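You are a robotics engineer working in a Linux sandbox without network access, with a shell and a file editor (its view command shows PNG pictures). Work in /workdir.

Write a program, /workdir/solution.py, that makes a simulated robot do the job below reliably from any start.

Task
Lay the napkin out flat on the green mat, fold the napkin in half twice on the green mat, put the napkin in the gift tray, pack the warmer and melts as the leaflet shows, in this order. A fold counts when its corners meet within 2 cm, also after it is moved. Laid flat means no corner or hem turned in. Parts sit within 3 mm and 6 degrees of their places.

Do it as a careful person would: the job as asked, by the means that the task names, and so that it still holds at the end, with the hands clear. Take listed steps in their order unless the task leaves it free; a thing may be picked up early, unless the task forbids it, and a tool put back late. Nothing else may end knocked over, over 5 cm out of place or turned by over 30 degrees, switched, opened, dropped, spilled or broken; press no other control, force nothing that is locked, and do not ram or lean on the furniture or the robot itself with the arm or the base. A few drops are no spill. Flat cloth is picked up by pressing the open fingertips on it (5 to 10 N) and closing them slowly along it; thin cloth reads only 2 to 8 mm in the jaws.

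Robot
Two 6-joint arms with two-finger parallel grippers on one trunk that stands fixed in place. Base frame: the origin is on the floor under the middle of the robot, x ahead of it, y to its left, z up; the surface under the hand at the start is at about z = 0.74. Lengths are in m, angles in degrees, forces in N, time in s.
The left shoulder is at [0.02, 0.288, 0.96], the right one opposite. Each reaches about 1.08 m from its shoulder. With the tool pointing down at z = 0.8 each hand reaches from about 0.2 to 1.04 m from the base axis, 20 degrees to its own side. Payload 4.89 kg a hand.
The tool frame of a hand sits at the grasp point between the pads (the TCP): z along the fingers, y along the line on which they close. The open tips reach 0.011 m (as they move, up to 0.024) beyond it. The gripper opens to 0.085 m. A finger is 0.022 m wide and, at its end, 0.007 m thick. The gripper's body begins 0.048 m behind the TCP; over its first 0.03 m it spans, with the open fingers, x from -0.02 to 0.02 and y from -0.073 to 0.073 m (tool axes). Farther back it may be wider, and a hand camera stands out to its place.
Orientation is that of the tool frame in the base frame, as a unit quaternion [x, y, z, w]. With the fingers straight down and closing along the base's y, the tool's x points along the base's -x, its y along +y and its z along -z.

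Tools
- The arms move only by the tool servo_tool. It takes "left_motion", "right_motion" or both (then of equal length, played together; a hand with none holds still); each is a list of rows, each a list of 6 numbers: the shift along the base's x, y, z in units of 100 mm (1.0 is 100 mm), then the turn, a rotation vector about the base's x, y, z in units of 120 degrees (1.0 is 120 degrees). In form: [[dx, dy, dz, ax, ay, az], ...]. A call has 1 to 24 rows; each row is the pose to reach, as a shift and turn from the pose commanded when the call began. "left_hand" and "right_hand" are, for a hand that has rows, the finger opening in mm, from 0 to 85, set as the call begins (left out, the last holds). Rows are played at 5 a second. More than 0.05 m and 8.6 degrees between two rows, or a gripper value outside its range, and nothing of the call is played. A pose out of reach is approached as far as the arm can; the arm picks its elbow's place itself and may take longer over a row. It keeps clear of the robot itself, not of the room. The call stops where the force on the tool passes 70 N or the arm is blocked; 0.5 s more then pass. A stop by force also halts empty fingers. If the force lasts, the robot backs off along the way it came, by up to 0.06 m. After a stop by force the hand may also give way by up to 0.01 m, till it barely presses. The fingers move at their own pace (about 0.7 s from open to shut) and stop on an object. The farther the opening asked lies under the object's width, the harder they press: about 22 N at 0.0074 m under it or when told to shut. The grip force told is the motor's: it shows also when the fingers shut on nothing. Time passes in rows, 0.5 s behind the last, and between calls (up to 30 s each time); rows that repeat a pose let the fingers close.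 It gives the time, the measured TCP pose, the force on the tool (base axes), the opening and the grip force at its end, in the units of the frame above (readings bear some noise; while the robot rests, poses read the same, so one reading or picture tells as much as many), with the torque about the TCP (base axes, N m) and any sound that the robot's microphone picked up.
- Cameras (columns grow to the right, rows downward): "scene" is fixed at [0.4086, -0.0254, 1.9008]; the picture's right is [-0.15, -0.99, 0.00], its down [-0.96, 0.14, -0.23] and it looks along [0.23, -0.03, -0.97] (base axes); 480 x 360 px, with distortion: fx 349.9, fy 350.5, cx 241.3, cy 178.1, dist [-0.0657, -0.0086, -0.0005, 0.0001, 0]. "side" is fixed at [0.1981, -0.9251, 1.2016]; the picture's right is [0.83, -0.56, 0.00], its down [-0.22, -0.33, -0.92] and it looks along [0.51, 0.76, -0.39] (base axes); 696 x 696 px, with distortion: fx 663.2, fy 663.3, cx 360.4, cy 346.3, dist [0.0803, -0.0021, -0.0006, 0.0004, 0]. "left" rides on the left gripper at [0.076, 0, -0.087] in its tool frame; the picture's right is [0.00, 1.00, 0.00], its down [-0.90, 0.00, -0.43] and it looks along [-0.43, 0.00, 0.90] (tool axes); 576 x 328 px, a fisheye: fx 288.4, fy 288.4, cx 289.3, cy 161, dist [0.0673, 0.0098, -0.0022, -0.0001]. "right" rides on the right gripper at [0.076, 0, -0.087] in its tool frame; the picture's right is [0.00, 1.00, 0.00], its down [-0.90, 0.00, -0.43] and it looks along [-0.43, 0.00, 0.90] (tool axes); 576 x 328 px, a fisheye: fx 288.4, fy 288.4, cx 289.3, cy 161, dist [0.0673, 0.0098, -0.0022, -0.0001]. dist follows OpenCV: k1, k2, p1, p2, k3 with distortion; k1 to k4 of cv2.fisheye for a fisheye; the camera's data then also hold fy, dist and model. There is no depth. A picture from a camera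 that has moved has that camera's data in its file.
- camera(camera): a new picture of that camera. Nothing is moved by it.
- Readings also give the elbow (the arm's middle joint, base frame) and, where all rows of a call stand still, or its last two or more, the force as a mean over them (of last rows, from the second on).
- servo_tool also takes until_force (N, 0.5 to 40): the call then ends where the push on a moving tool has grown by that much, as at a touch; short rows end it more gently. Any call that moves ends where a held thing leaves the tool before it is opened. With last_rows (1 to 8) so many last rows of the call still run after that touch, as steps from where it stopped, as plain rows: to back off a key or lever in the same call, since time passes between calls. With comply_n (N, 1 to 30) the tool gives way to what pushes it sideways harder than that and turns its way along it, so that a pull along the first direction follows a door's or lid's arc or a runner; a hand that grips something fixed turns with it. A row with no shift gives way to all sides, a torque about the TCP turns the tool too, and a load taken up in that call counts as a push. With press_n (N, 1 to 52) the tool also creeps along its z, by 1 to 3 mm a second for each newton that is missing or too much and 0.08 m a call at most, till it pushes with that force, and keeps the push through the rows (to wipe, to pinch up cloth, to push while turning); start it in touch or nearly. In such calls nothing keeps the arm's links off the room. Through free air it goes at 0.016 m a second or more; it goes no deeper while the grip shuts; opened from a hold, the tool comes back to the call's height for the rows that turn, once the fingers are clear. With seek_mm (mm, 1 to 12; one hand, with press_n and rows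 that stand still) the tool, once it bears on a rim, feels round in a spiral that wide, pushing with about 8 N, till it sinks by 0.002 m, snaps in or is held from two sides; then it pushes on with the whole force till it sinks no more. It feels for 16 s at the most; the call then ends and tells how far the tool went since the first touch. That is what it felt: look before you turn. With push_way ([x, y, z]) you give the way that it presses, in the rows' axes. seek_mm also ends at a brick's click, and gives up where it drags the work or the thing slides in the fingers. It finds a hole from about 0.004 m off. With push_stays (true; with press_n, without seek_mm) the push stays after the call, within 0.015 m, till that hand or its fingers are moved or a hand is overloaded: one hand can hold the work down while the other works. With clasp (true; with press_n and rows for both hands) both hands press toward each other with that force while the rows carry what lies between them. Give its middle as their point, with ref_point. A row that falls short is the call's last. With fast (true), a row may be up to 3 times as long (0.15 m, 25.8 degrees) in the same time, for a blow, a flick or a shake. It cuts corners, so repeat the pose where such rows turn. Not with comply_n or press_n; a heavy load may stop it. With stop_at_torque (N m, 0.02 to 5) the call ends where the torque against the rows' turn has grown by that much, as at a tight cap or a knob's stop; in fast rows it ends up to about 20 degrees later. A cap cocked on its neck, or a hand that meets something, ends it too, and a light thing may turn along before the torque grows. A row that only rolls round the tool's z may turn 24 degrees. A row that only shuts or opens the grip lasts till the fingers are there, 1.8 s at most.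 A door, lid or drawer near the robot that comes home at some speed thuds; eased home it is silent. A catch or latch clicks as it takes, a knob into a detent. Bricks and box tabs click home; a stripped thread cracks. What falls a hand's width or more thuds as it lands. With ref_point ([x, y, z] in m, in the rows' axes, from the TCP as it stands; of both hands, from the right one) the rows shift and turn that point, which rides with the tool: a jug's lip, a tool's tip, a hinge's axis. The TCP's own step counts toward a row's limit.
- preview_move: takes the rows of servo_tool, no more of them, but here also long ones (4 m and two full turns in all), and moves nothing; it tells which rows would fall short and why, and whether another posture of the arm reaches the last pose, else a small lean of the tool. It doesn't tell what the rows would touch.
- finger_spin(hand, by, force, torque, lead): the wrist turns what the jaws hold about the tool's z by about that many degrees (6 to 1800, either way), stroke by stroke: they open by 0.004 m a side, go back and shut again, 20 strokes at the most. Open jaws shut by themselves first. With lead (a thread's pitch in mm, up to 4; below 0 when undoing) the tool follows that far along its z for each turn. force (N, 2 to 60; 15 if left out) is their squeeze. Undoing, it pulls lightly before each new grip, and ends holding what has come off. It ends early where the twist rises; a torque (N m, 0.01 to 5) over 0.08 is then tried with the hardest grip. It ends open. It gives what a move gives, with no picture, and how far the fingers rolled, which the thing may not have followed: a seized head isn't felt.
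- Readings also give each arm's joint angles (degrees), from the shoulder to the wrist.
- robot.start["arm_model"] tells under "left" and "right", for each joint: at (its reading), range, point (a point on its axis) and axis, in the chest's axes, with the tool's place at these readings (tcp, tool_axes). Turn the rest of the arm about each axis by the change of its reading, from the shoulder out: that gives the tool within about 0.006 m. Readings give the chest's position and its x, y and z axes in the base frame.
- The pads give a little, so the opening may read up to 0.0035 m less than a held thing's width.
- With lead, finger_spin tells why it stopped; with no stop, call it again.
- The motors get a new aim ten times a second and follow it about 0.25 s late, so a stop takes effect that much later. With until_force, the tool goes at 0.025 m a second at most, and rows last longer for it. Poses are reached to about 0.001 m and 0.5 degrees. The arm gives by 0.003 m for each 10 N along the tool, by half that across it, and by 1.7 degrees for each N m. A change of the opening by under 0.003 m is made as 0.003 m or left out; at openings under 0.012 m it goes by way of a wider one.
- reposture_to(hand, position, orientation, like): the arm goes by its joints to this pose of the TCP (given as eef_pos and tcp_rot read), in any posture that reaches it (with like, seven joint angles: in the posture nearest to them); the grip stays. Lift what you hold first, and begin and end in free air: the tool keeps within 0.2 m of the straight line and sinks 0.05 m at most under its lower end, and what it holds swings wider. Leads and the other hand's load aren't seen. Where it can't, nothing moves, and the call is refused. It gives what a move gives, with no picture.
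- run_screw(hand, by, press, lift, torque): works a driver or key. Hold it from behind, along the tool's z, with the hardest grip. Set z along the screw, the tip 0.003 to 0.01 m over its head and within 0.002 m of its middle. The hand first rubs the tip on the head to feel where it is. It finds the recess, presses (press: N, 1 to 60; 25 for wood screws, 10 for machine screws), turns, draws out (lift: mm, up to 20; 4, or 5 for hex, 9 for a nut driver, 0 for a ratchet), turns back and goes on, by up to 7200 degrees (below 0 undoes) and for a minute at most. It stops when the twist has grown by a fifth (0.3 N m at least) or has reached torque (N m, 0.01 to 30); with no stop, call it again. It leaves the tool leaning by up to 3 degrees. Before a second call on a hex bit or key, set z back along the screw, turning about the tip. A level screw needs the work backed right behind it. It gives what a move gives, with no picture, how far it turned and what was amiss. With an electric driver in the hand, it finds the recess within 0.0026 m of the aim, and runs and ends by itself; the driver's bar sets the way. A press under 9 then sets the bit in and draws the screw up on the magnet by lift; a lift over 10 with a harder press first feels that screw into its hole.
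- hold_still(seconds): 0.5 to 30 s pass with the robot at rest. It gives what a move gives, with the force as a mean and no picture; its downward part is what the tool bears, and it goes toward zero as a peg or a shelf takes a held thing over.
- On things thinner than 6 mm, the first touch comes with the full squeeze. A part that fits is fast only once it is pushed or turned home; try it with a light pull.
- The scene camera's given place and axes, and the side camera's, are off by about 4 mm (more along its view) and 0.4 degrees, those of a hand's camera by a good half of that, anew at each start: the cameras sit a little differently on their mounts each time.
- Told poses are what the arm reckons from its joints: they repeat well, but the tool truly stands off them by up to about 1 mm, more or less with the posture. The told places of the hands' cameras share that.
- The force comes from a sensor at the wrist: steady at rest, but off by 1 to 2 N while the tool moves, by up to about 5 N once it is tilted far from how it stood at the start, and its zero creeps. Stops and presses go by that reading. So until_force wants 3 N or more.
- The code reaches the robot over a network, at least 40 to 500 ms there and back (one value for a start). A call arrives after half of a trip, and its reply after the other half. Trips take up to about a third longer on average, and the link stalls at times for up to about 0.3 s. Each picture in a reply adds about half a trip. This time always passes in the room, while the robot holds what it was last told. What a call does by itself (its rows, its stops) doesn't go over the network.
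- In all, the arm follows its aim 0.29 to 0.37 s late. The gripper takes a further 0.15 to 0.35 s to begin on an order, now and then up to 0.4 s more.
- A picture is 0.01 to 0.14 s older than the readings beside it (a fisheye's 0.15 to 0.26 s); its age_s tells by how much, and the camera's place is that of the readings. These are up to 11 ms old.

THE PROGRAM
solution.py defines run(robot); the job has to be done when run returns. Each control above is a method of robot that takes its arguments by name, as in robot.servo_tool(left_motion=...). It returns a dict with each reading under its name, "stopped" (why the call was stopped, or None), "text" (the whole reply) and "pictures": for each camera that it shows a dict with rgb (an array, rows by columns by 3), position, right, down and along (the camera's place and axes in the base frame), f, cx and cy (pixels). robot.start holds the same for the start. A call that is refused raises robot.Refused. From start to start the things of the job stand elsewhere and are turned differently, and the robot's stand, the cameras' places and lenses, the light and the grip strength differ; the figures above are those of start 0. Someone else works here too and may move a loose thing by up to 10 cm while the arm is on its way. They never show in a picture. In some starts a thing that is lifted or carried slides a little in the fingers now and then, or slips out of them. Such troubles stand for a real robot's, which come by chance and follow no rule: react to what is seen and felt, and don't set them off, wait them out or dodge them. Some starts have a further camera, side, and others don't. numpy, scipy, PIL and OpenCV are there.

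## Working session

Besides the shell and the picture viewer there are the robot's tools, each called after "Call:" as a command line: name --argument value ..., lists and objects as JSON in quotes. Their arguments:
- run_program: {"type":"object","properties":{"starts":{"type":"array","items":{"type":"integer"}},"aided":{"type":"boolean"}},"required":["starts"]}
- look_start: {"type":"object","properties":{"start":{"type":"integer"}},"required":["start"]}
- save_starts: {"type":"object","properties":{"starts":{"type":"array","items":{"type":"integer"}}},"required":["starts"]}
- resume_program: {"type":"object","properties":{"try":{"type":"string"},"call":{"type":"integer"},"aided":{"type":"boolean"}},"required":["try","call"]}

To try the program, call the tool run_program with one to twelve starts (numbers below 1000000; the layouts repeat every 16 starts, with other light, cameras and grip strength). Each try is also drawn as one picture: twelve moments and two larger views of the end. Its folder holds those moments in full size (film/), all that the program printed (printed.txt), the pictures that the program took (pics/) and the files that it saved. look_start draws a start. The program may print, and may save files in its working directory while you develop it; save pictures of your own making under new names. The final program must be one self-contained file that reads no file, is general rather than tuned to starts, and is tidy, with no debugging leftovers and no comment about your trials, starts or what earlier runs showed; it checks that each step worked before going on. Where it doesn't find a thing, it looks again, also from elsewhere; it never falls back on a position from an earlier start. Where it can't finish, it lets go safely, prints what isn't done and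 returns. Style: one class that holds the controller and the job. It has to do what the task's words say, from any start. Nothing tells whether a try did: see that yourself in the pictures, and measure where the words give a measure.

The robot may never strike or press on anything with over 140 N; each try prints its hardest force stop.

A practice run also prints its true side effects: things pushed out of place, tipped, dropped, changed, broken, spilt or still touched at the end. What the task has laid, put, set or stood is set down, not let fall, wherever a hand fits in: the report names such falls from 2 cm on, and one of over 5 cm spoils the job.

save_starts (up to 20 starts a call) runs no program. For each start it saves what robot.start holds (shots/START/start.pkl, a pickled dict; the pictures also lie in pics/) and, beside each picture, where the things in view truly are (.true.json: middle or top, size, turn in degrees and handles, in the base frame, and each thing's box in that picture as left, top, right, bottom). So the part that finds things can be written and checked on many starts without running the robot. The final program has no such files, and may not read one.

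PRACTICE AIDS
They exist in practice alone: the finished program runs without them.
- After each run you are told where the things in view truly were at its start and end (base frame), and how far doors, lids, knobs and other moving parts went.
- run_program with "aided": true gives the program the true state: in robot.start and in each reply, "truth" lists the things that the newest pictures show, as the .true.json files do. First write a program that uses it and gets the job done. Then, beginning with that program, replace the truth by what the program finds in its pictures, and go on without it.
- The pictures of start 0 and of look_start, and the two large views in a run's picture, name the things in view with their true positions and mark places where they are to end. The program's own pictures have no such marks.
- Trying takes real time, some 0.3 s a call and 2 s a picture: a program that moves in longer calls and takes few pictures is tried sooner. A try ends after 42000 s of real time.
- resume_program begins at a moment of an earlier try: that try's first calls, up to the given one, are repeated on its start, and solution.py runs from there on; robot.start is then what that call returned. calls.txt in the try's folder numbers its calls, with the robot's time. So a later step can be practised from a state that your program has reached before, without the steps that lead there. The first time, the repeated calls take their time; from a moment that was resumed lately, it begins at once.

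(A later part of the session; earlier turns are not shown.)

```bash
cd /workdir; ls; wc -l src/*.py; cat mk.sh; cat src/a_head.py
```

```text
cc.py
crop.py
cz.py
dr.pkl
dr.py
ds.pkl
ds.py
ds2.pkl
ds2.py
ds3.pkl
ds3.py
dv.py
err.json
err2.json
f1.py
f1b.py
f1c.py
fake.py
fq.py
fq2.py
ft.py
ft2.py
ga.py
geo.py
gt.py
hl.py
hm.py
ie.py
ie10.py
ie2.py
ie3.py
ie4.py
ie5.py
ie6.py
ie7.py
ie8.pkl
ie8.py
ie9.pkl
ie9.py
ik.py
ik2.py
lefts.py
lg.sh
lib.py
mk.sh
mont.py
old
p1.py
p2.py
p3.py
p4.py
p5.py
p6.py
p7.py
p8.py
pf.py
pick.py
pics
pk.py
rc.py
rl.py
runs
seq.sh
sg.py
sh.py
shots
show.py
sidecrop.py
sides.py
sk.py
solution.py
sq.py
src
st.py
start0
strip.py
sub.py
sw.py
sw2.py
sw3.py
t1.py
t10.py
t11.py
t12.py
t2.py
t3.py
t4.py
t5.py
t6.py
t7.py
t8.py
t9.py
tail_notes.py
tip2.py
tipcrop.py
tips1.py
tv.py
v
v1.png
ws.py
z2.py
z3.py
z4.py
   176 src/a2_parts.py
   102 src/a_head.py
   138 src/b_motion.py
   185 src/c_cloth_vision.py
   586 src/d_cloth.py
    95 src/e_parts_vision.py
   271 src/f_pack.py
    99 src/g_job.py
     5 src/run1.py
    35 src/run10.py
    31 src/run11.py
    13 src/run12.py
    34 src/run13.py
    36 src/run14.py
    30 src/run15.py
    15 src/run16.py
     9 src/run17.py
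    30 src/run18.py
    19 src/run19.py
    28 src/run2.py
     7 src/run20.py
     6 src/run21.py
    25 src/run22.py
     9 src/run23.py
     6 src/run24.py
    37 src/run25.py
    71 src/run26.py
    59 src/run27.py
    17 src/run28.py
    12 src/run29.py
    13 src/run3.py
     8 src/run30.py
     4 src/run31.py
    11 src/run32.py
    18 src/run33.py
    11 src/run34.py
    11 src/run35.py
    10 src/run36.py
    50 src/run37.py
    21 src/run38.py
    25 src/run39.py
    19 src/run4.py
    17 src/run40.py
    27 src/run5.py
    26 src/run6.py
    31 src/run7.py
    33 src/run8.py
    34 src/run9.py
    70 src/x_common.py
    58 src/z_dev.py
  2683 total
#!/bin/sh
cd /workdir; python3 - "$1" <<'P'
import sys,ast,re
r=lambda n: open(f'src/{n}.py').read()
h=r('a_head'); i=h.index('\n\ndef unit'); p=r('a2_parts'); j=p.index('\n\ndef circle')
s=h[:i]+p[:j]+h[i:].rstrip('\n')+'\n'+p[j:]+''.join(r(n) for n in ('b_motion','c_cloth_vision','d_cloth','e_parts_vision','f_pack','g_job'))
if sys.argv[1]!='final': s+=r('z_dev')+r('x_common')+r(sys.argv[1])
else:
    s=''.join(l for l in s.splitlines(True) if not re.match(r'\s*self\.(note|w|report|describe)\(|\s*self\.fits =',l) and not l.rstrip().endswith('#D'))
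    s=re.sub(r'\n*(    # -{20,})',r'\n\n\1',s); s=re.sub(r'\n{3,}(    \S)',r'\n\n\1',s); s=s.rstrip('\n')+'\n'
ast.parse(s); open('solution.py','w').write(s)
P
"""Spread, fold and pack a napkin, then pack a melt warmer and its wax melts into a gift tray."""
from collections import namedtuple
from functools import partial

import cv2
import numpy as np
from scipy import ndimage, optimize
from scipy.spatial.transform import Rotation

HANDS = ("left", "right")
TABLE = 0.74
SHOULDER_Z = 0.96
ARM_AXIS = {"left": np.array([0.06, 0.42]), "right": np.array([0.06, -0.42])}
WRIST_TURN = 173.0     # how far a hand turns either way from the plane of its arm
ARM_ROOM = 0.245       # how near a hand may come to the axis of its arm
TIP = 0.023            # how far nearly shut fingertips reach beyond the TCP
MAT = 0.44
NAPKIN = 0.335
INSET = 0.027          # how far from its tip a corner is pinched
PATIENCE = 2000.0      # the clock time up to which a fold that is not neat is done again
NAPKIN_TIME = 2600.0   # the clock time after which the napkin is given up
CELL = 0.0015          # metres per pixel in top views of the mat
FINE = 0.0005          # the same in close views of the folded napkin
HEM_HELD = 0.033       # how far short of the far hem the fingers land in the second fold
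FOLD_HELD = 0.062      # how much of the last fold is in the jaws on the way to the tray


def unit(degrees):
    return np.array([np.cos(np.radians(degrees)), np.sin(np.radians(degrees))])


def heading(v):
    return float(np.degrees(np.arctan2(v[1], v[0])))


def wrap(degrees, period=360.0):
    return (degrees + period / 2) % period - period / 2


def norm(v):
    return np.linalg.norm(v, axis=-1)


def disc(radius):
    size = 2 * int(round(radius)) + 1
    return cv2.getStructuringElement(cv2.MORPH_ELLIPSE, (size, size))


def project(pic, points):
    """Pixels at which a picture shows points of the base frame."""
    d = np.asarray(points, float) - pic["position"]
    x, y, z = d @ pic["right"], d @ pic["down"], d @ pic["along"]
    k = pic.get("dist", np.zeros(5))
    if pic.get("model") == "fisheye":
        r = np.maximum(np.hypot(x, y), 1e-9)
        t = np.arctan2(r, z)
        s = t * np.polyval([k[3], k[2], k[1], k[0], 1.0], t * t) / r
        u, v = x * s, y * s
    else:
        a, b = x / np.maximum(z, 1e-3), y / np.maximum(z, 1e-3)
        r2 = np.minimum(a * a + b * b, 1.5)
        s = np.polyval([k[4], k[1], k[0], 1.0], r2)
        u = a * s + 2 * k[2] * a * b + k[3] * (r2 + 2 * a * a)
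        v = b * s + k[2] * (r2 + 2 * b * b) + 2 * k[3] * a * b
    return np.stack([u * pic["f"] + pic["cx"], v * pic.get("fy", pic["f"]) + pic["cy"]], -1)


def grid(centre, half_x, half_y, cell):
    """The x and y of every pixel of a top view; rows run along x, columns along y."""
    xs = centre[0] + np.arange(-round(half_x / cell), round(half_x / cell) + 1) * cell
    ys = centre[1] + np.arange(-round(half_y / cell), round(half_y / cell) + 1) * cell
    return np.stack(np.meshgrid(xs, ys, indexing="ij"), -1)


def top_view(pic, xy, z):
    """The picture's colours on the level z, and which of them the camera really sees."""
    uv = project(pic, np.concatenate([xy, np.full(xy.shape[:-1] + (1,), z)], -1)).astype(np.float32)
    seen = cv2.remap(pic["free"], uv[..., 0], uv[..., 1], cv2.INTER_LINEAR) == 255
    rgb = cv2.remap(np.ascontiguousarray(pic["rgb"]), uv[..., 0], uv[..., 1], cv2.INTER_LINEAR)
    return rgb.astype(np.float32), seen


def tints(rgb):
    """Red over green and green over blue, as logarithms: they hardly change with shade."""
    logs = np.log(rgb + 8.0)
    return logs[..., 0] - logs[..., 1], logs[..., 1] - logs[..., 2]


def terracotta(rgb):
    """Which pixels have the napkin's colour, also where the red is overexposed."""
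    red, yellow = tints(rgb)
    return (red > np.interp(rgb[..., 0], [235, 252], [0.4, 0.3])) & (red > 0.75 * yellow)


def largest(mask, weight=None):
    labels, count = ndimage.label(mask)
    if not count:
        return np.zeros(mask.shape, bool)
    sizes = ndimage.sum(mask if weight is None else weight, labels, np.arange(1, count + 1))
    return labels == 1 + np.argmax(sizes)
```

```bash
cd /workdir; cat src/d_cloth.py | head -420
```

```text
    # ------------------------------------------------------------------ handling the napkin

    def on_mat(self, x, y):
        return self.mat + (x, y)

    def park(self, hand):
        return self.aim(hand, self.on_mat(-0.12, 0.27) if hand == "left" else self.on_mat(-0.17, -0.44), 1.0)

    def survey(self):
        """A picture of the whole mat from the left hand, the right one out of the way."""
        self.go({"left": [self.raised("left", 0.86), self.aim("left", self.on_mat(-0.11, 0.02), 1.17)],
                 "right": [self.raised("right", 0.86), self.park("right")]}, grip=dict.fromkeys(HANDS, 85))
        return self.look("left")

    def right_view(self):
        """Look at the near half of the mat with the right hand, while the left one holds the napkin."""
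        self.go({"right": [self.raised("right", 0.86), self.aim("right", self.on_mat(-0.19, -0.12), 1.02, 30)]},
                grip={"right": 85})
        return self.see_cloth(self.look("right"))

    def fingers(self, hand, xy, up, yaw, lean=(0.0, 0.0), opening=0.0):
        """The pose with the fingertips over xy and their lowest corner `up` above the mat."""
        pose = self.aim(hand, xy, TABLE + up, yaw, lean, finger_reach(opening))
        return pose + np.abs(self.attitude(pose).as_matrix()[2, :2]) @ (0.011, opening / 2 + 0.007) * UP

    def pinch_pose(self, hand, xy, up, yaw):
        """Fingertips level over xy; to reach, the hand leans along its heading and turns outward."""
        out = heading(xy - ARM_AXIS[hand])
        for share in np.linspace(0.0, 1.0, 10):
            way = yaw + share * wrap(out - yaw, 180)
            for slant in np.arange(0, 14 + 20 * share, 2) * np.sign(unit(way) @ unit(out)):
                pose = self.placed(xy, TABLE + up + 0.011 * abs(np.sin(np.radians(slant))), way, slant * unit(way), TIP)
                if self.reaches(hand, pose + 0.07 * UP):
                    return pose
        return pose

    def awkward(self, hand, xy, inward):
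        """From 0 up: how badly a hand gets at a place, for its reach and for the leaflet."""
        pose = self.pinch_pose(hand, xy, 0.0, inward)
        by_leaflet = xy[0] > self.mat[0] + 0.17 and xy[1] < self.mat[1] - 0.1
        return abs(wrap(pose[3] - inward, 180)) / 30 + norm(pose[4:]) / 40 + 2 * by_leaflet

    def hover(self, spots, turn=0.0, opening=38):
        """Open the jaws over spots of the napkin. spots: hand -> (xy, way in which the cloth will leave).

        turn is how far the hands will have to turn afterwards.
        """
        poses = {}
        for hand, (xy, inward) in spots.items():
            facing = self.facing(hand, xy)
            options = [facing + wrap(inward + flip - facing) for flip in (0, 180)]
            yaw = min(options, key=lambda yaw: max(abs(yaw - facing), abs(yaw + turn - facing), 160))
            poses[hand] = [self.raised(hand, 0.85), self.pinch_pose(hand, xy, 0.075, yaw)]
        return not self.go(poses, grip=dict.fromkeys(spots, opening))

    def nip(self, spots, force=6, slack=0.0):
        """From hovering, press the open fingertips on the spots and shut them. Returns the hands that got nothing.

        Two hands first slide toward each other by slack, so that they do not pull on each other's pleat.
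        """
        yaws = {hand: self.pose(hand)[3] + wrap(inward - self.pose(hand)[3], 180) for hand, (_, inward) in spots.items()}
        self.go({hand: self.pinch_pose(hand, xy, 0.005, yaws[hand]) for hand, (xy, _) in spots.items()}, speed=0.15)
        self.bear_down(spots, force)
        if slack and len(spots) == 2:
            self.go({hand: self.pose(hand) + np.pad(slack * unit(heading(self.grip_middle() - xy)), (0, 4))
                     for hand, (xy, _) in spots.items()}, 0.03, press_n=force)
        self.stay(spots, grip=0, press_n=force)
        for hand, (_, inward) in spots.items():
            self.twist[hand] = inward - self.pose(hand)[3]
        return self.empty(spots)

    def pinch(self, targets, inset, turn=0.0, corner=True, press=6):
        """Pinch the napkin up at points of its outline. targets: hand -> (point, way into the napkin)."""
        for deeper, opening, force in ((0.0, 38, press), (0.008, 47, 9)):
            spots = {hand: (point + inset * unit(inward), inward) for hand, (point, inward) in targets.items()}
            if not self.hover(spots, turn, opening):
                return False
            for hand, (point, inward) in targets.items():
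                cloth = self.see_cloth(self.look(hand))
                near = np.zeros((0, 2)) if cloth is None else cloth["outline"][norm(cloth["outline"] - point) < 0.028]
                if len(near) < 8:
                    return False
                point = near[np.argmin(near @ unit(inward) if corner else norm(near - point))]
                spots[hand] = (point + (inset + deeper) * unit(inward), inward)
            targets = {hand: targets[hand] for hand in self.nip(spots, force, 0.006)}
            if not targets:
                return True
            self.let_go(targets)
        return False

    def bear_down(self, hands, force):
        for _ in range(4):
            self.stay(hands, 3, press_n=force)
            if all(self.now[hand + "_ft_force"][2] > 0.7 * force for hand in hands):
                break

    def holds(self, hand, thinnest=0.0003):
        return thinnest < self.width(hand) < 0.018 and self.now[hand + "_grasp_force"] > 1.2

    def empty(self, hands):
        """The hands that have shut on next to nothing, once their fingers have come to rest."""
        if any(self.now[hand + "_grasp_force"] < 5 for hand in hands):
            self.stay(hands)
        return [hand for hand in hands if not self.holds(hand, 0.00165)]

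    def holding(self, hand, xy, up, inward):
        """A pose with the fingertips `up` over xy and the held cloth leaving them along inward."""
        now = self.pose(hand)[3]
        aside = 200 * max(xy[1] - 0.24, 0.0) * (hand == "right")
        return self.aim(hand, xy, TABLE + up, now + wrap(inward - self.twist[hand] - now), (0.0, aside), TIP)

    def abreast(self, middle, up, way, span, splay=45):
        """Poses for both hands on one edge of the napkin, which lies square to way."""
        side = 1 if -135 < wrap(way) <= 45 else -1
        return {hand: self.holding(hand, middle + sign * span / 2 * unit(way + 90), up, way - sign * splay)
                for hand, sign in (("left", side), ("right", -side))}

    def between_hands(self, x, y, span):
        """A middle for both hands, moved to the right where the left one would come too near its own arm."""
        middle = self.on_mat(x, y)
        ahead = middle[0] - ARM_AXIS["left"][0]
        if ahead < ARM_ROOM:
            middle[1] = min(middle[1], ARM_AXIS["left"][1] - span / 2 - np.sqrt(ARM_ROOM ** 2 - ahead ** 2))
        return middle

    def carry(self, stations, speed=0.22):
        """Take the napkin through stations; tells whether the hands still hold it."""
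        stopped = self.go({hand: [station[hand] for station in stations] for hand in stations[0]}, speed=speed)
        return not stopped and all(self.holds(hand) for hand in stations[0])

    def grip_point(self, hand):
        pose = self.pose(hand)
        return pose[:3] + self.attitude(pose).apply([0.0, 0.0, TIP])

    def grip_middle(self):
        return (self.grip_point("left")[:2] + self.grip_point("right")[:2]) / 2

    def span(self):
        return norm(self.grip_point("left")[:2] - self.grip_point("right")[:2])

    def tension(self):
        across = unit(heading(self.grip_point("left") - self.grip_point("right")))
        return (np.array(self.now["right_ft_force"]) - self.now["left_ft_force"])[:2] @ across / 2

    def tauten(self, station, span, most, step):
        """Move the hands apart until the cloth between them pulls. station: span -> poses. Returns the span then."""
        while self.tension() < 0.8 and span < most:
            span = min(span + step, most)
            if not self.carry([station(span)]):
                return None
        return span

    def let_go(self, hands):
        self.stay(hands, grip=36)
        self.go({hand: self.raised(hand, 0.85) for hand in hands})

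    def smooth_corners(self):
        """Open the jaws on the held corners and stroke those outward."""
        self.bear_down(HANDS, 3)
        self.stay(HANDS, grip=30, press_n=3)
        poses = {hand: self.pose(hand) for hand in HANDS}
        self.go({hand: pose - np.pad(0.02 * unit(pose[3] + self.twist[hand]), (0, 4)) for hand, pose in poses.items()},
                0.03, press_n=3)
        self.go({hand: self.raised(hand, 0.85) for hand in HANDS})

    def abandon(self):
        """Lay whatever is still held down on the mat."""
        lifted = [hand for hand in HANDS if self.holds(hand) and self.pose(hand)[2] > TABLE + 0.08]
        others = [hand for hand in HANDS if hand not in lifted]
        if others:
            self.let_go(others)
        if lifted:
            poses = {hand: self.pose(hand) for hand in lifted}
            middle = np.mean([pose[:2] for pose in poses.values()], 0) + (0.03, 0.1) * np.array(lifted == ["right"])
            if others:
                self.go({others[0]: [self.raised(others[0], 0.9), self.park(others[0])]})
            self.go({hand: [self.raised(hand, TABLE + 0.4)]
                     + [self.aim(hand, pose[:2] - middle + self.on_mat(x, 0.02), TABLE + up, pose[3])
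                        for x, up in ((-0.18, 0.4), (0.08, 0.04))] for hand, pose in poses.items()})
            self.let_go(lifted)

    # ------------------------------------------------------------------ spreading the napkin

    def trail(self, cloth, tip, peel):
        """Hang the napkin by a tip in front of the table and draw it back over the edge.

        Its lowest corner is wiped out straight and ends nearest to the robot.
        To peel layers apart, the pinch is firm and well inside the tip, where it takes the top one alone.
        """
        inward, fill = self.inward_at(cloth, tip)
        facing = self.facing("left", self.mat)
        yaw = facing + wrap(inward - facing)
        turn = min((wrap(-160 - inward) + more for more in (-360, 0, 360)),
                   key=lambda turn: min(max(abs(yaw + flip - facing), abs(yaw + flip + turn - facing), 160)
                                        for flip in (-180, 0, 180)) + abs(turn) / 1000)
        self.note("tip", cloth, [tip])
        inset = 0.062 if peel else INSET if fill > 0.2 else 0.034
        if not self.pinch({"left": (tip, inward)}, inset, turn, press=9 if peel else 6):
            return False
        yaw = self.pose("left")[3]

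        def at(xy, up, share=1.0):
            return {"left": self.aim("left", xy, TABLE + up, yaw + share * turn, ahead=TIP)}

        brink = self.on_mat(-0.35, -0.1)
        return (self.carry([at(tip + 0.04 * unit(inward), 0.15, 0.0), at(self.on_mat(-0.1, -0.04), 0.47, 0.0)])
                and self.holds("left", 0.001) and self.carry([at(brink, 0.47), at(brink, 0.21)])
                and self.carry([at(self.on_mat(-0.15, -0.08), 0.2), at(self.on_mat(0.11, 0.04), 0.09),
                                at(self.on_mat(0.23, 0.12), 0.015)]))

    def open_up(self, cloth, folded=False):
        """From any heap, or from a poor fold, to a napkin that lies roughly square."""
        def bluntness(point):
            inward, fill = self.inward_at(cloth, point)
            return fill + 0.1 * self.awkward("left", point, inward) + 0.3 * sum(norm(point - old) < 0.04 for old in self.tips_tried)

        tip = self.corners(cloth)[3]["tip"] if folded else min(cloth["outline"][::4], key=bluntness)
        self.tips_tried.append(tip)
        self.hems_tried = []
        length = 0.0
        for attempt in range(7):
            peel = length < 0.37 and (folded or attempt > 1)
            if not self.trail(cloth, tip, peel):
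                return False
            cloth, grip = self.right_view(), self.grip_point("left")[:2]
            if cloth is None:
                return False
            tip = cloth["outline"][np.argmax(norm(cloth["outline"] - grip))]
            length = norm(tip - grip)
            self.note(f"trail L={length:.3f}{'p' * int(peel)}", cloth, [tip])
            if length > 0.4 and not peel:
                break
            self.let_go(["left"])
            self.go({"right": self.park("right")})
        else:
            return False

        ring = cloth["outline"][np.abs(norm(cloth["outline"] - tip) - 0.095) < 0.002]
        hem = ring[np.argmin(ring @ unit(heading(grip - tip) + 90))]
        if not self.pinch({"right": (hem, self.inward_at(cloth, hem, 0.03)[0])}, 0.015, corner=False):
            return False
        span = self.span() - 0.005

        def at(x, up):
            return self.abreast(self.between_hands(x, span / 2 - 0.14, span), up, 0, span, splay=80)

        if not (self.carry([{hand: self.raised(hand, 0.9) for hand in HANDS}, at(-0.1, 0.31)])
                and self.carry([at(-0.34, 0.31), at(-0.34, 0.19)])
                and self.carry([at(-0.285, 0.19), at(-0.17, 0.18), at(0.07, 0.04), at(0.11, 0.012)])):
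            return False
        line = heading(self.grip_point("left") - self.grip_point("right"))
        self.let_go(["right"])
        cloth, grip = self.right_view(), self.grip_point("left")[:2]
        if cloth is None:
            return False
        tip = cloth["outline"][np.argmax(cloth["outline"] @ unit(line + 90))]
        self.note(f"corner d={norm(tip - grip):.3f}", cloth, [tip])
        return (0.22 < norm(tip - grip) < 0.35 and self.pinch({"right": (tip, self.inward_at(cloth, tip)[0])}, INSET)
                and self.lay(0, min(self.span(), 0.275)))

    def lay(self, way, span):
        """With two neighbouring corners held, hang the napkin and lay it out along x."""
        high = self.on_mat(-0.03, 0.0)
        if not self.carry([{hand: self.raised(hand, 0.86) for hand in HANDS}, self.abreast(high, 0.34, way, span)]):
            return False
        span = self.tauten(lambda wide: self.abreast(high, 0.34, way, wide), span, NAPKIN + 0.001 - 1.41 * INSET, 0.005)
        if span is None:
            return False
        self.note(f"hang span {span:.3f}", side=True)

        def at(x, up):
            return self.abreast(self.between_hands(x, 0.0 if way else 0.02, span), up, way, span)

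        if way:
            laid = (self.carry([at(-0.34, 0.34), at(-0.34, 0.24)])
                    and self.carry([at(-0.285, 0.235), at(-0.15, 0.22), at(0.075, 0.05), at(0.115, 0.008)]))
        else:
            laid = (self.carry([at(0.17, 0.315)])
                    and self.carry([at(0.15, 0.29), at(0.06, 0.245), at(-0.15, 0.04), at(-0.172, 0.006)]))
        if laid:
            self.smooth_corners()
        return laid

    @staticmethod
    def hem_targets(corners, first):
        """Which hand takes which end of the hem that runs from the corner `first` to the next one."""
        one, other = corners[first]["tip"], corners[(first + 1) % 4]["tip"]
        way = heading(other - one) + 90
        ends = [(one, way - 45), (other, way + 45)]
        return dict(zip(HANDS, ends[::-1] if first in (1, 2) else ends))

    def spread(self, cloth):
        """One step toward a flat napkin: lay it again by its best hem, or open it up from a tip."""
        corners, (sides, _) = self.corners(cloth), self.measure(cloth)

        def doubt(first):
            targets = self.hem_targets(corners, first).items()
            return (min(corners[first]["flaw"], 2) + min(corners[(first + 1) % 4]["flaw"], 2)
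                    + abs(sides[first] - NAPKIN) / 0.03 + (3.0, 0.0, 1.0, 1.5)[first] + 0.7 * self.hems_tried.count(first)
                    + sum(self.awkward(hand, point + 0.03 * unit(inward), inward) for hand, (point, inward) in targets))

        first = min(range(4), key=doubt)
        if cloth["area"] > 0.062 and sides[first] > 0.24 and len(self.hems_tried) < (4 if cloth["area"] > 0.1 else 3):
            self.hems_tried.append(first)
            self.w("hem", first, [round(doubt(k), 1) for k in range(4)])
            return (self.pinch(self.hem_targets(corners, first), INSET, 90 * (first % 2))
                    and self.lay(180 * (first in (1, 2)), min(self.span(), 0.28)))
        return self.open_up(cloth)

    # ------------------------------------------------------------------ folding and stowing the napkin

    def drape(self, cloth):
        """The first fold: pinch both ends of the middle line, let the halves hang together and draw them down."""
        corners = self.corners(cloth)
        hems = {"left": corners[2:], "right": corners[:2]}

        def spots():
            far, near = (np.mean([corner["tip"] for corner in hems[hand]], 0) for hand in HANDS)
            line = heading(near - far)
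            return {"left": (far + 0.02 * unit(line), line), "right": (near - 0.02 * unit(line), line + 180)}

        if not self.hover(spots()):
            return False
        for hand in HANDS:
            seen = self.see_cloth(self.look(hand))
            hems[hand] = [seen and self.corner_near(seen, corner["tip"], corner["inward"], 0.025) for corner in hems[hand]]
            if not all(hems[hand]):
                return False
        if max(norm(old["tip"] - new["tip"]) for old, new in zip(corners, hems["right"] + hems["left"])) > 0.012:
            self.note("raised corner")
            return self.spread(self.see_cloth(self.survey()) or cloth)
        self.note("tips " + str([np.round((k["tip"] - self.mat) * 1000).astype(int).tolist() for h in HANDS for k in hems[h]]))
        if self.nip(spots()):
            return False
        start, span = self.grip_middle(), self.span() + 0.004
        goal = self.on_mat(-0.025, np.interp(self.mat[1], [0.15, 0.25], [-0.1, -0.13]))

        def at(origin, left, up, wide=None):
            return self.abreast(origin + (0.0, left), up, -90, wide or span, splay=90)

        if not self.carry([at(start, 0.0, 0.06, self.span()), at(start, 0.0, 0.19), at(goal, 0.215, 0.19)], 0.15):
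            return False
        span = self.tauten(lambda wide: at(goal, 0.215, 0.19, wide), span, span + 0.016, 0.004)
        self.note(f"hang {span}", side=True)
        if span is None or not self.carry([at(goal, 0.205, 0.16), at(goal, 0.135, 0.135), at(goal, 0.09, 0.1),
                                           at(goal, 0.0, 0.011)], 0.14):
            return False
        self.stay(HANDS, grip=24)
        self.carry([at(goal, -0.04, 0.009), at(goal, -0.045, 0.09)], 0.12)
        return True

    def side_by_side(self, middle, up, line, span, tilt=0.0, opening=0.0, apart=(0.0, 0.0)):
        """Poses for both hands on a line from left to right, their jaws closing across it and tilted ahead.

        The wrists lean apart by two angles. To keep a tilt, a hand that would fall short leans along the line.
        """
        poses = {}
        for hand, side, yaw, least in zip(HANDS, (-1, 1), (line, line + 180), apart):
            for pitch in least + np.arange(0, 22 if tilt else 1, 2):
                lean = tilt * unit(line + 90) + pitch * unit(yaw)
                poses[hand] = self.fingers(hand, middle + side * span / 2 * unit(line), up, yaw, lean, opening)
                if np.allclose(poses[hand][4:], lean):
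                    break
        return poses

    def ends_seen(self, ends, inward):
        """The left and the right end of an edge again, each from the hand that is over it. None if not there."""
        across, found = unit(heading(ends[1] - ends[0])), []
        for hand, end, side in zip(HANDS, ends, (1, -1)):
            cloth, ways = self.see_cloth(self.look(hand)), np.array([side * across, unit(inward)])
            if not (cloth and self.corner_near(cloth, end, heading(ways.sum(0)), 0.028)):
                self.note("ends None " + hand, cloth, [end])
                return None
            found.append(self.square_corner(cloth, end, ways))
        self.note("ends " + str(np.round((np.array([*ends, *found]) - self.mat) * 1000, 1).tolist()))
        return np.array(found)

    def with_one_finger_still(self, hands, way, opening, **options):
        """Change the opening of hands so that the finger which lies that way keeps its place."""
        for hand in hands:
            shift = (self.width(hand) - max(opening, 0.004)) / 2 * unit(way)
            options[hand + "_motion"] = [[*(10 * shift).tolist(), 0.0, 0.0, 0.0, 0.0]]
            options[hand + "_hand"] = 1000 * opening
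        self.call("servo_tool", **options)

    def sweep(self, cloth, openings, tilt, inset, span):
        """Pin the napkin with one finger of each hand and sweep all layers of its near edge up against that finger.

        The left hand stands `inset` from the edge's left end. Returns where the two ends lay, or None.
        """
        ends = np.array([corner["tip"] for corner in self.corners(cloth)[:2]])

        def at(up):
            line = heading(ends[1] - ends[0])
            middle = ends[0] + (inset + span / 2) * unit(line) + (openings[0] / 2 - 0.008) * unit(line + 90)
            return self.side_by_side(middle, up, line, span, tilt, openings[0])

        if self.go({hand: [self.raised(hand, 0.86), pose] for hand, pose in at(0.05).items()},
                   grip=dict.fromkeys(HANDS, 1000 * openings[0])):
            return None
        ends = self.ends_seen(ends, heading(ends[1] - ends[0]) + 90)
        if ends is None or self.go(at(0.003), 0.15):
            return None
        self.bear_down(HANDS, 5)
        for opening in [*openings[1:], 0.0]:
            self.with_one_finger_still(HANDS, heading(ends[1] - ends[0]) + 90, opening, press_n=5)
        self.stay(HANDS, 3)
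        empty = self.empty(HANDS)
        self.note(f"swept {self.width('left')} {self.width('right')}", shot=True)
        return None if empty else ends

    def turn_over(self, cloth):
        """The second fold: carry the near end over to the far one and brush its hems out.

        They are laid a little beyond the far hems, since the top layers draw back on the way to the tray.
        """
        far = np.array([corner["tip"] for corner in self.corners(cloth)[:1:-1]])
        near = self.sweep(cloth, [0.044], 3, 0.031, 0.121)
        if near is None:
            return False
```

```bash
cd /workdir; sed -n 420,600p src/d_cloth.py; cat src/g_job.py
```

```text
            return False
        start, span, line = self.grip_middle(), self.span(), heading(near[1] - near[0])
        from_left = (start - near[0]) @ unit(line)

        def lifted(ahead, up):
            return self.side_by_side(start + ahead * unit(line + 90), up, line, span)

        def landed(ahead, up, opening=0.0, wider=0.0):
            way = heading(far[1] - far[0])
            middle = far[0] + (from_left - wider / 2) * unit(way) + (ahead - HEM_HELD) * unit(way + 90)
            return self.side_by_side(middle, up, way, span + wider, 0.0, opening)

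        if not self.carry([lifted(0.01, 0.025), lifted(0.04, 0.06), lifted(0.09, 0.095)], 0.16):
            return False
        below = self.see_cloth(self.look("left"))
        self.note("lifted", below)
        if below is not None and (((below["outline"] - near[0]) @ unit(line + 90)) < 0.045).sum() > 40:
            self.carry([lifted(0.04, 0.06), lifted(0.01, 0.025), lifted(0.0, 0.008)], 0.16)
            return False
        for stations in ([(-0.11, 0.098), (-0.06, 0.063)], [(-0.031, 0.034)]):
            if not self.carry([landed(*station) for station in stations], 0.12):
                return False
            again = self.ends_seen(far, heading(far[1] - far[0]) - 90)
            far = far if again is None else again
        if not self.carry([landed(0.0, 0.013)], 0.06):
            return False
        self.note("down", shot=True)
        self.go(landed(0.0, 0.013, 0.044), grip=dict.fromkeys(HANDS, 44))
        self.note("opened", shot=True)
        for behind, first, last in ((0.006, 0.0, 0.01), (0.016, 0.017, 0.019)):
            if first:
                self.go(landed(behind, 0.032, 0.044, first), 0.15)
            stroke = [landed(behind, 0.007, 0.044, first), landed(0.055, 0.005, 0.044, last)]
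            self.go({hand: [station[hand] for station in stroke] for hand in HANDS}, 0.06)
            self.bear_down(HANDS, 3)
            self.go(landed(0.055, 0.032, 0.044, last), 0.12)
            self.note("brushed", shot=True)
        return True

    def stow(self, cloth):
        """Take the folded napkin by its last fold, swing it toward the tray and draw it over the rim into the bay."""
        ends = self.sweep(cloth, np.linspace(FOLD_HELD + 0.008, 0.016, 4), 2.3, 0.016, 0.142)
        if ends is None:
            return False
        start, span, line = self.grip_middle(), self.span(), heading(ends[1] - ends[0])
        square = np.degrees(self.tray[5])

        def held(middle, up, way, share=1.0):
            return self.side_by_side(middle, up, way, span - 0.006 * share, apart=(13 * share, 5.5 * share))

        def swung(turn):
            way = (self.on_tray(BAY + 0.004, 0.22) - start) * (unit(turn)[1], 1 - unit(turn)[0])
            return held(start + way, 0.01, line + (square - line) * turn / 90, np.clip(turn / 60 - 0.25, 0, 1))

        def over_bay(left, up):
            return held(self.on_tray(BAY + 0.004, left), up, square)

        if not self.carry([swung(turn) for turn in range(0, 91, 15)], 0.1):
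            return False
        self.note(f"swung {self.width('left')} {self.width('right')}", side=True)
        trailing = self.see_cloth(self.look("left"))
        tail = np.percentile((trailing["outline"] - self.grip_middle()) @ unit(square + 90), 92) if trailing else 0.115
        end = np.clip(0.08 - tail, -0.047, -0.028)
        self.note(f"tail {tail:.3f} end {end:.3f}", trailing)
        if not self.carry([over_bay(0.145, 0.054), over_bay(0.06, 0.054)], 0.1):
            return False
        self.note("over", side=True)
        if not self.carry([over_bay(end + 0.02, 0.036), over_bay(end, 0.024)], 0.08):
            return False
        self.note("landed", side=True, shot=True)
        for opening in (0.028, min(0.092 + end, FOLD_HELD - 0.008)):
            self.with_one_finger_still(HANDS, square + 90, opening, press_n=3)
        self.note("unpleated", shot=True)
        self.go({hand: self.pose(hand) + 0.09 * UP for hand in HANDS}, 0.12)
        return True

    def stagger_on_mat(self, cloth):
        """How far the top layer of the twice folded napkin lies short of the others. Up to 1 is good."""
        corners = self.corners(cloth)
        pic = self.view(corners[3]["tip"] - (0.01, 0.06), 0.93, -90, "left")
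        ends = self.open_corner(pic, np.mean([corner["tip"] for corner in corners], 0), TABLE + 0.003, corners[3]["inward"])
        return np.inf if ends is None else norm(ends[1] - ends[0]) / 0.014

    def in_bay(self):
        """Whether the napkin lies within its bay of the tray."""
        bay, turn = self.on_tray(BAY, 0.0), np.degrees(self.tray[5])
        self.go({"left": self.park("left"), "right": self.raised("right", 0.95)}, grip={"right": 85})
        xy = grid(bay, 0.17, 0.17, CELL)
        cloth = xy[largest(self.napkin_mask(self.view(self.on_tray(BAY - 0.04, 0.0), 0.95, -90), xy, BAY_FLOOR + 0.006))]
        farthest = np.abs((cloth - bay) @ np.column_stack([unit(turn), unit(turn + 90)])).max(initial=0.0)
        self.note(f"stowed {farthest:.3f}")
        return 0 < farthest < 0.122

    def corner_in_tray(self, aside):
        """The stowed napkin's open corner, seen from over it or from so far to its left."""
        pic = self.view(self.on_tray(BAY - 0.06, aside), 0.885, -90)
        return self.open_corner(pic, self.on_tray(BAY, 0.0), BAY_FLOOR + 0.002, np.degrees(self.tray[5]) - 45)

    def draw_out(self, corner, shift):
        """Press on the stowed napkin near the corner of its top layer, and slide that layer by a shift."""
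        turn = np.degrees(self.tray[5])
        spot = corner + 0.038 * unit(turn - 90) + 0.033 * unit(turn)
        above, upon = (self.fingers("right", spot, BAY_FLOOR - TABLE + up, turn - 125, opening=0.03) for up in (0.05, 0.004))
        self.move(above, opening=0.03)
        self.move(upon, speed=0.15)
        self.bear_down(["right"], 9)
        self.move(self.pose("right") + np.pad(shift, (0, 4)), speed=0.06, press_n=9)
        self.move(self.pose("right") + 0.05 * UP, speed=0.12)

    def flatten(self, corner):
        """Crease the stowed napkin's top layers just behind their corner, against the curl that lifts it."""
        turn, gap = np.degrees(self.tray[5]), 0.05
        along, left = np.array([unit(turn), unit(turn + 90)]) @ (corner - self.on_tray(BAY, 0.0))

        def at(inside, up):
            xy = self.on_tray(BAY + max(along + 0.01, -0.087), min(left, 0.094) - inside - gap / 2 - 0.0035)
            return self.fingers("right", xy, BAY_FLOOR - TABLE + up, turn, opening=gap)

        self.move(at(0.014, 0.05), opening=gap)
        self.move(at(0.014, 0.012), speed=0.12)
        self.move(at(0.002, 0.004), speed=0.06)
        self.bear_down(["right"], 7)
        self.note("flat pressed", shot=True)
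        for opening in (0.0, gap):
            self.with_one_finger_still(["right"], turn - 90, opening, press_n=7)
            self.note(f"flat {self.width('right')}", shot=True)
        self.move(self.pose("right") + 0.06 * UP, speed=0.12)

    def even_out(self):
        """Draw the stowed napkin's top layer out to the others. Returns how far its corners then seem to be apart."""
        along, left = (unit(np.degrees(self.tray[5]) + more) for more in (0, 90))
        bottom = None
        for slides_left in range(3, -1, -1):
            slanted, ends = self.corner_in_tray(0.07), self.corner_in_tray(0.0)
            if slanted is None or ends is None:
                return np.inf
            outer, top = ends
            bottom = outer if bottom is None else bottom
            height = np.clip(3 * (top - slanted[1]) @ left, 0.0, 0.02)
            apart = np.hypot(max(norm(top - outer), norm(top - bottom), norm(outer - bottom)) - 0.002, height)
            shift = sum(np.clip((bottom - top) @ way - spare, 0.0, 0.016) * way for way, spare in ((left, 0.003), (-along, 0.003)))
            self.note(f"even {apart * 1000:.0f} h{height * 1000:.0f} shift {np.round(shift * 1000)}")
            if not slides_left or apart < 0.014 or norm(shift) < 0.005 or (outer - bottom) @ left > 0.008:
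                return apart
            self.draw_out(top, shift)

    def fetch(self):
        """Find the napkin where it is off the mat and bring it back, by its top layer if it is folded."""
        self.go({"left": [self.raised("left", 0.9), self.park("left")]})
        for pic in self.overviews():
            xy = grid(self.on_mat(-0.02, -0.35), 0.22, 0.35, CELL)
            depth = ndimage.distance_transform_edt(self.napkin_mask(pic, xy, TABLE + 0.025)) * CELL
            if depth.max() > 0.025:
                break
        else:
            return False
        inside = xy[depth > min(0.044, 0.8 * depth.max())]
        spot = inside[np.argmin(inside @ unit(-45))]
        self.move(self.raised("right", 0.95), self.pinch_pose("right", spot, 0.07, -45), opening=0.038)
        self.move(self.pinch_pose("right", spot, 0.0, -45), speed=0.025, until_force=4)
        self.bear_down(["right"], 9)
        self.stay(["right"], grip=0, press_n=9)
        self.note("fetched", shot=True)
        if not self.empty(["right"]):
            self.move(self.raised("right", 0.9))
        self.abandon()
        return True

    # ------------------------------------------------------------------ the job

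    def find_mat(self):
        pics = [self.unmasked(camera, self.robot.start["pictures"][camera]) for camera in ("scene", "left")]
        for xy in ((0.55, 0.15), (0.7, 0.35), (0.7, 0.0)):
            self.mat = self.spot_mat(pics)
            if self.mat is not None:
                return True
            pics.append(self.view(np.array(xy), 1.15, 0, "left"))
        return False

    def get_bearings(self):
        """Find the mat and the tray, and learn how both hand cameras sit."""
        if not self.find_mat():
            return False
        self.go({"left": self.park("left")})
        if not self.find_tray():
            return False
        self.go({"right": [self.raised("right", 0.95), self.aim("right", self.on_mat(-0.2, -0.62), 1.0)]})
        self.fit_sockets("left")
        mat = self.spot_mat([self.survey()])
        self.mat = self.mat if mat is None else mat
        return True

    def leeway(self):
        """How much a measure of the napkin may exceed its limit: more as the time for doing it again runs out."""
        return np.interp(self.now["clock"] / PATIENCE, [0.5, 0.95, 1.0], [1.0, 1.15, 2.5])

    def folds_in(self, cloth, before):
        """How often the napkin is folded: as often as before or once more. 0 if it lies flat, None if it is amiss."""
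        if self.unflatness(cloth) < min(self.leeway(), 1.5):
            return 0
        if before in (0, 1) and self.misfold(cloth, 1) < self.leeway():
            return 1
        if before in (1, 2) and self.misfold(cloth, 2) < self.leeway() and self.stagger_on_mat(cloth) < self.leeway():
            return 2
        return None

    def pack_napkin(self):
        """Spread, fold and stow the napkin. Each look at it decides what comes next."""
        folds = None
        while self.now["clock"] < NAPKIN_TIME:
            cloth = self.see_cloth(self.survey())
            if cloth is None:
                folds = None
                if not self.fetch():
                    return False
                continue
            before, folds = folds, self.folds_in(cloth, folds)
            self.describe(cloth, folds)
            if folds is None and before is not None and cloth["area"] < 0.07:
                done = self.open_up(cloth, folded=True)
            elif folds is None:
                done = self.spread(cloth)
            elif folds < 2:
                done = self.turn_over(cloth) if folds else self.drape(cloth)
            else:
                done = self.find_tray() and self.stow(cloth)
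                apart = self.even_out() if done and self.in_bay() else np.inf
                self.w("GATE tray", round(apart / 0.0195, 2))
                if apart < 0.0195 * self.leeway():
                    self.doubts += ["The napkin's corners may not meet within 2 cm."] * int(apart > 0.02)
                    return True
            if not done:
                self.note("abandon", shot=True)
                self.abandon()
        return False

    def clear_hands(self):
        self.go({hand: [self.raised(hand, 0.9), self.park(hand)] for hand in HANDS})

    def work(self):
        steps = {"finding the mat and the tray": self.get_bearings, "the napkin": self.pack_napkin,
                 "finding the sockets": self.find_tray}
        steps.update({"the " + name: partial(self.pack, name) for name in PARTS})
        try:
            for name, step in list(steps.items()):
                if not step():
                    break
                del steps[name]
        except self.robot.Refused as refusal:
            print("The robot refused a move:", refusal)
            self.put_down()
        if self.mat is not None:
            self.clear_hands()
        print("Not done: " + ", ".join(steps) if steps else "The gift tray is packed.", *self.doubts, sep="\n")

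    def put_down(self):
        """Lower whatever a hand still holds until it touches, and let it go."""
        for hand in HANDS:
            if self.now[hand + "_grasp_force"] > 2:
                pose = self.pose(hand)
                self.go({hand: pose + (TABLE + TIP - pose[2]) * UP}, speed=0.025, until_force=5)
                self.stay([hand], grip=min(1000 * self.width(hand) + 12, 85))


def run(robot):
    GiftPacker(robot).work()
```

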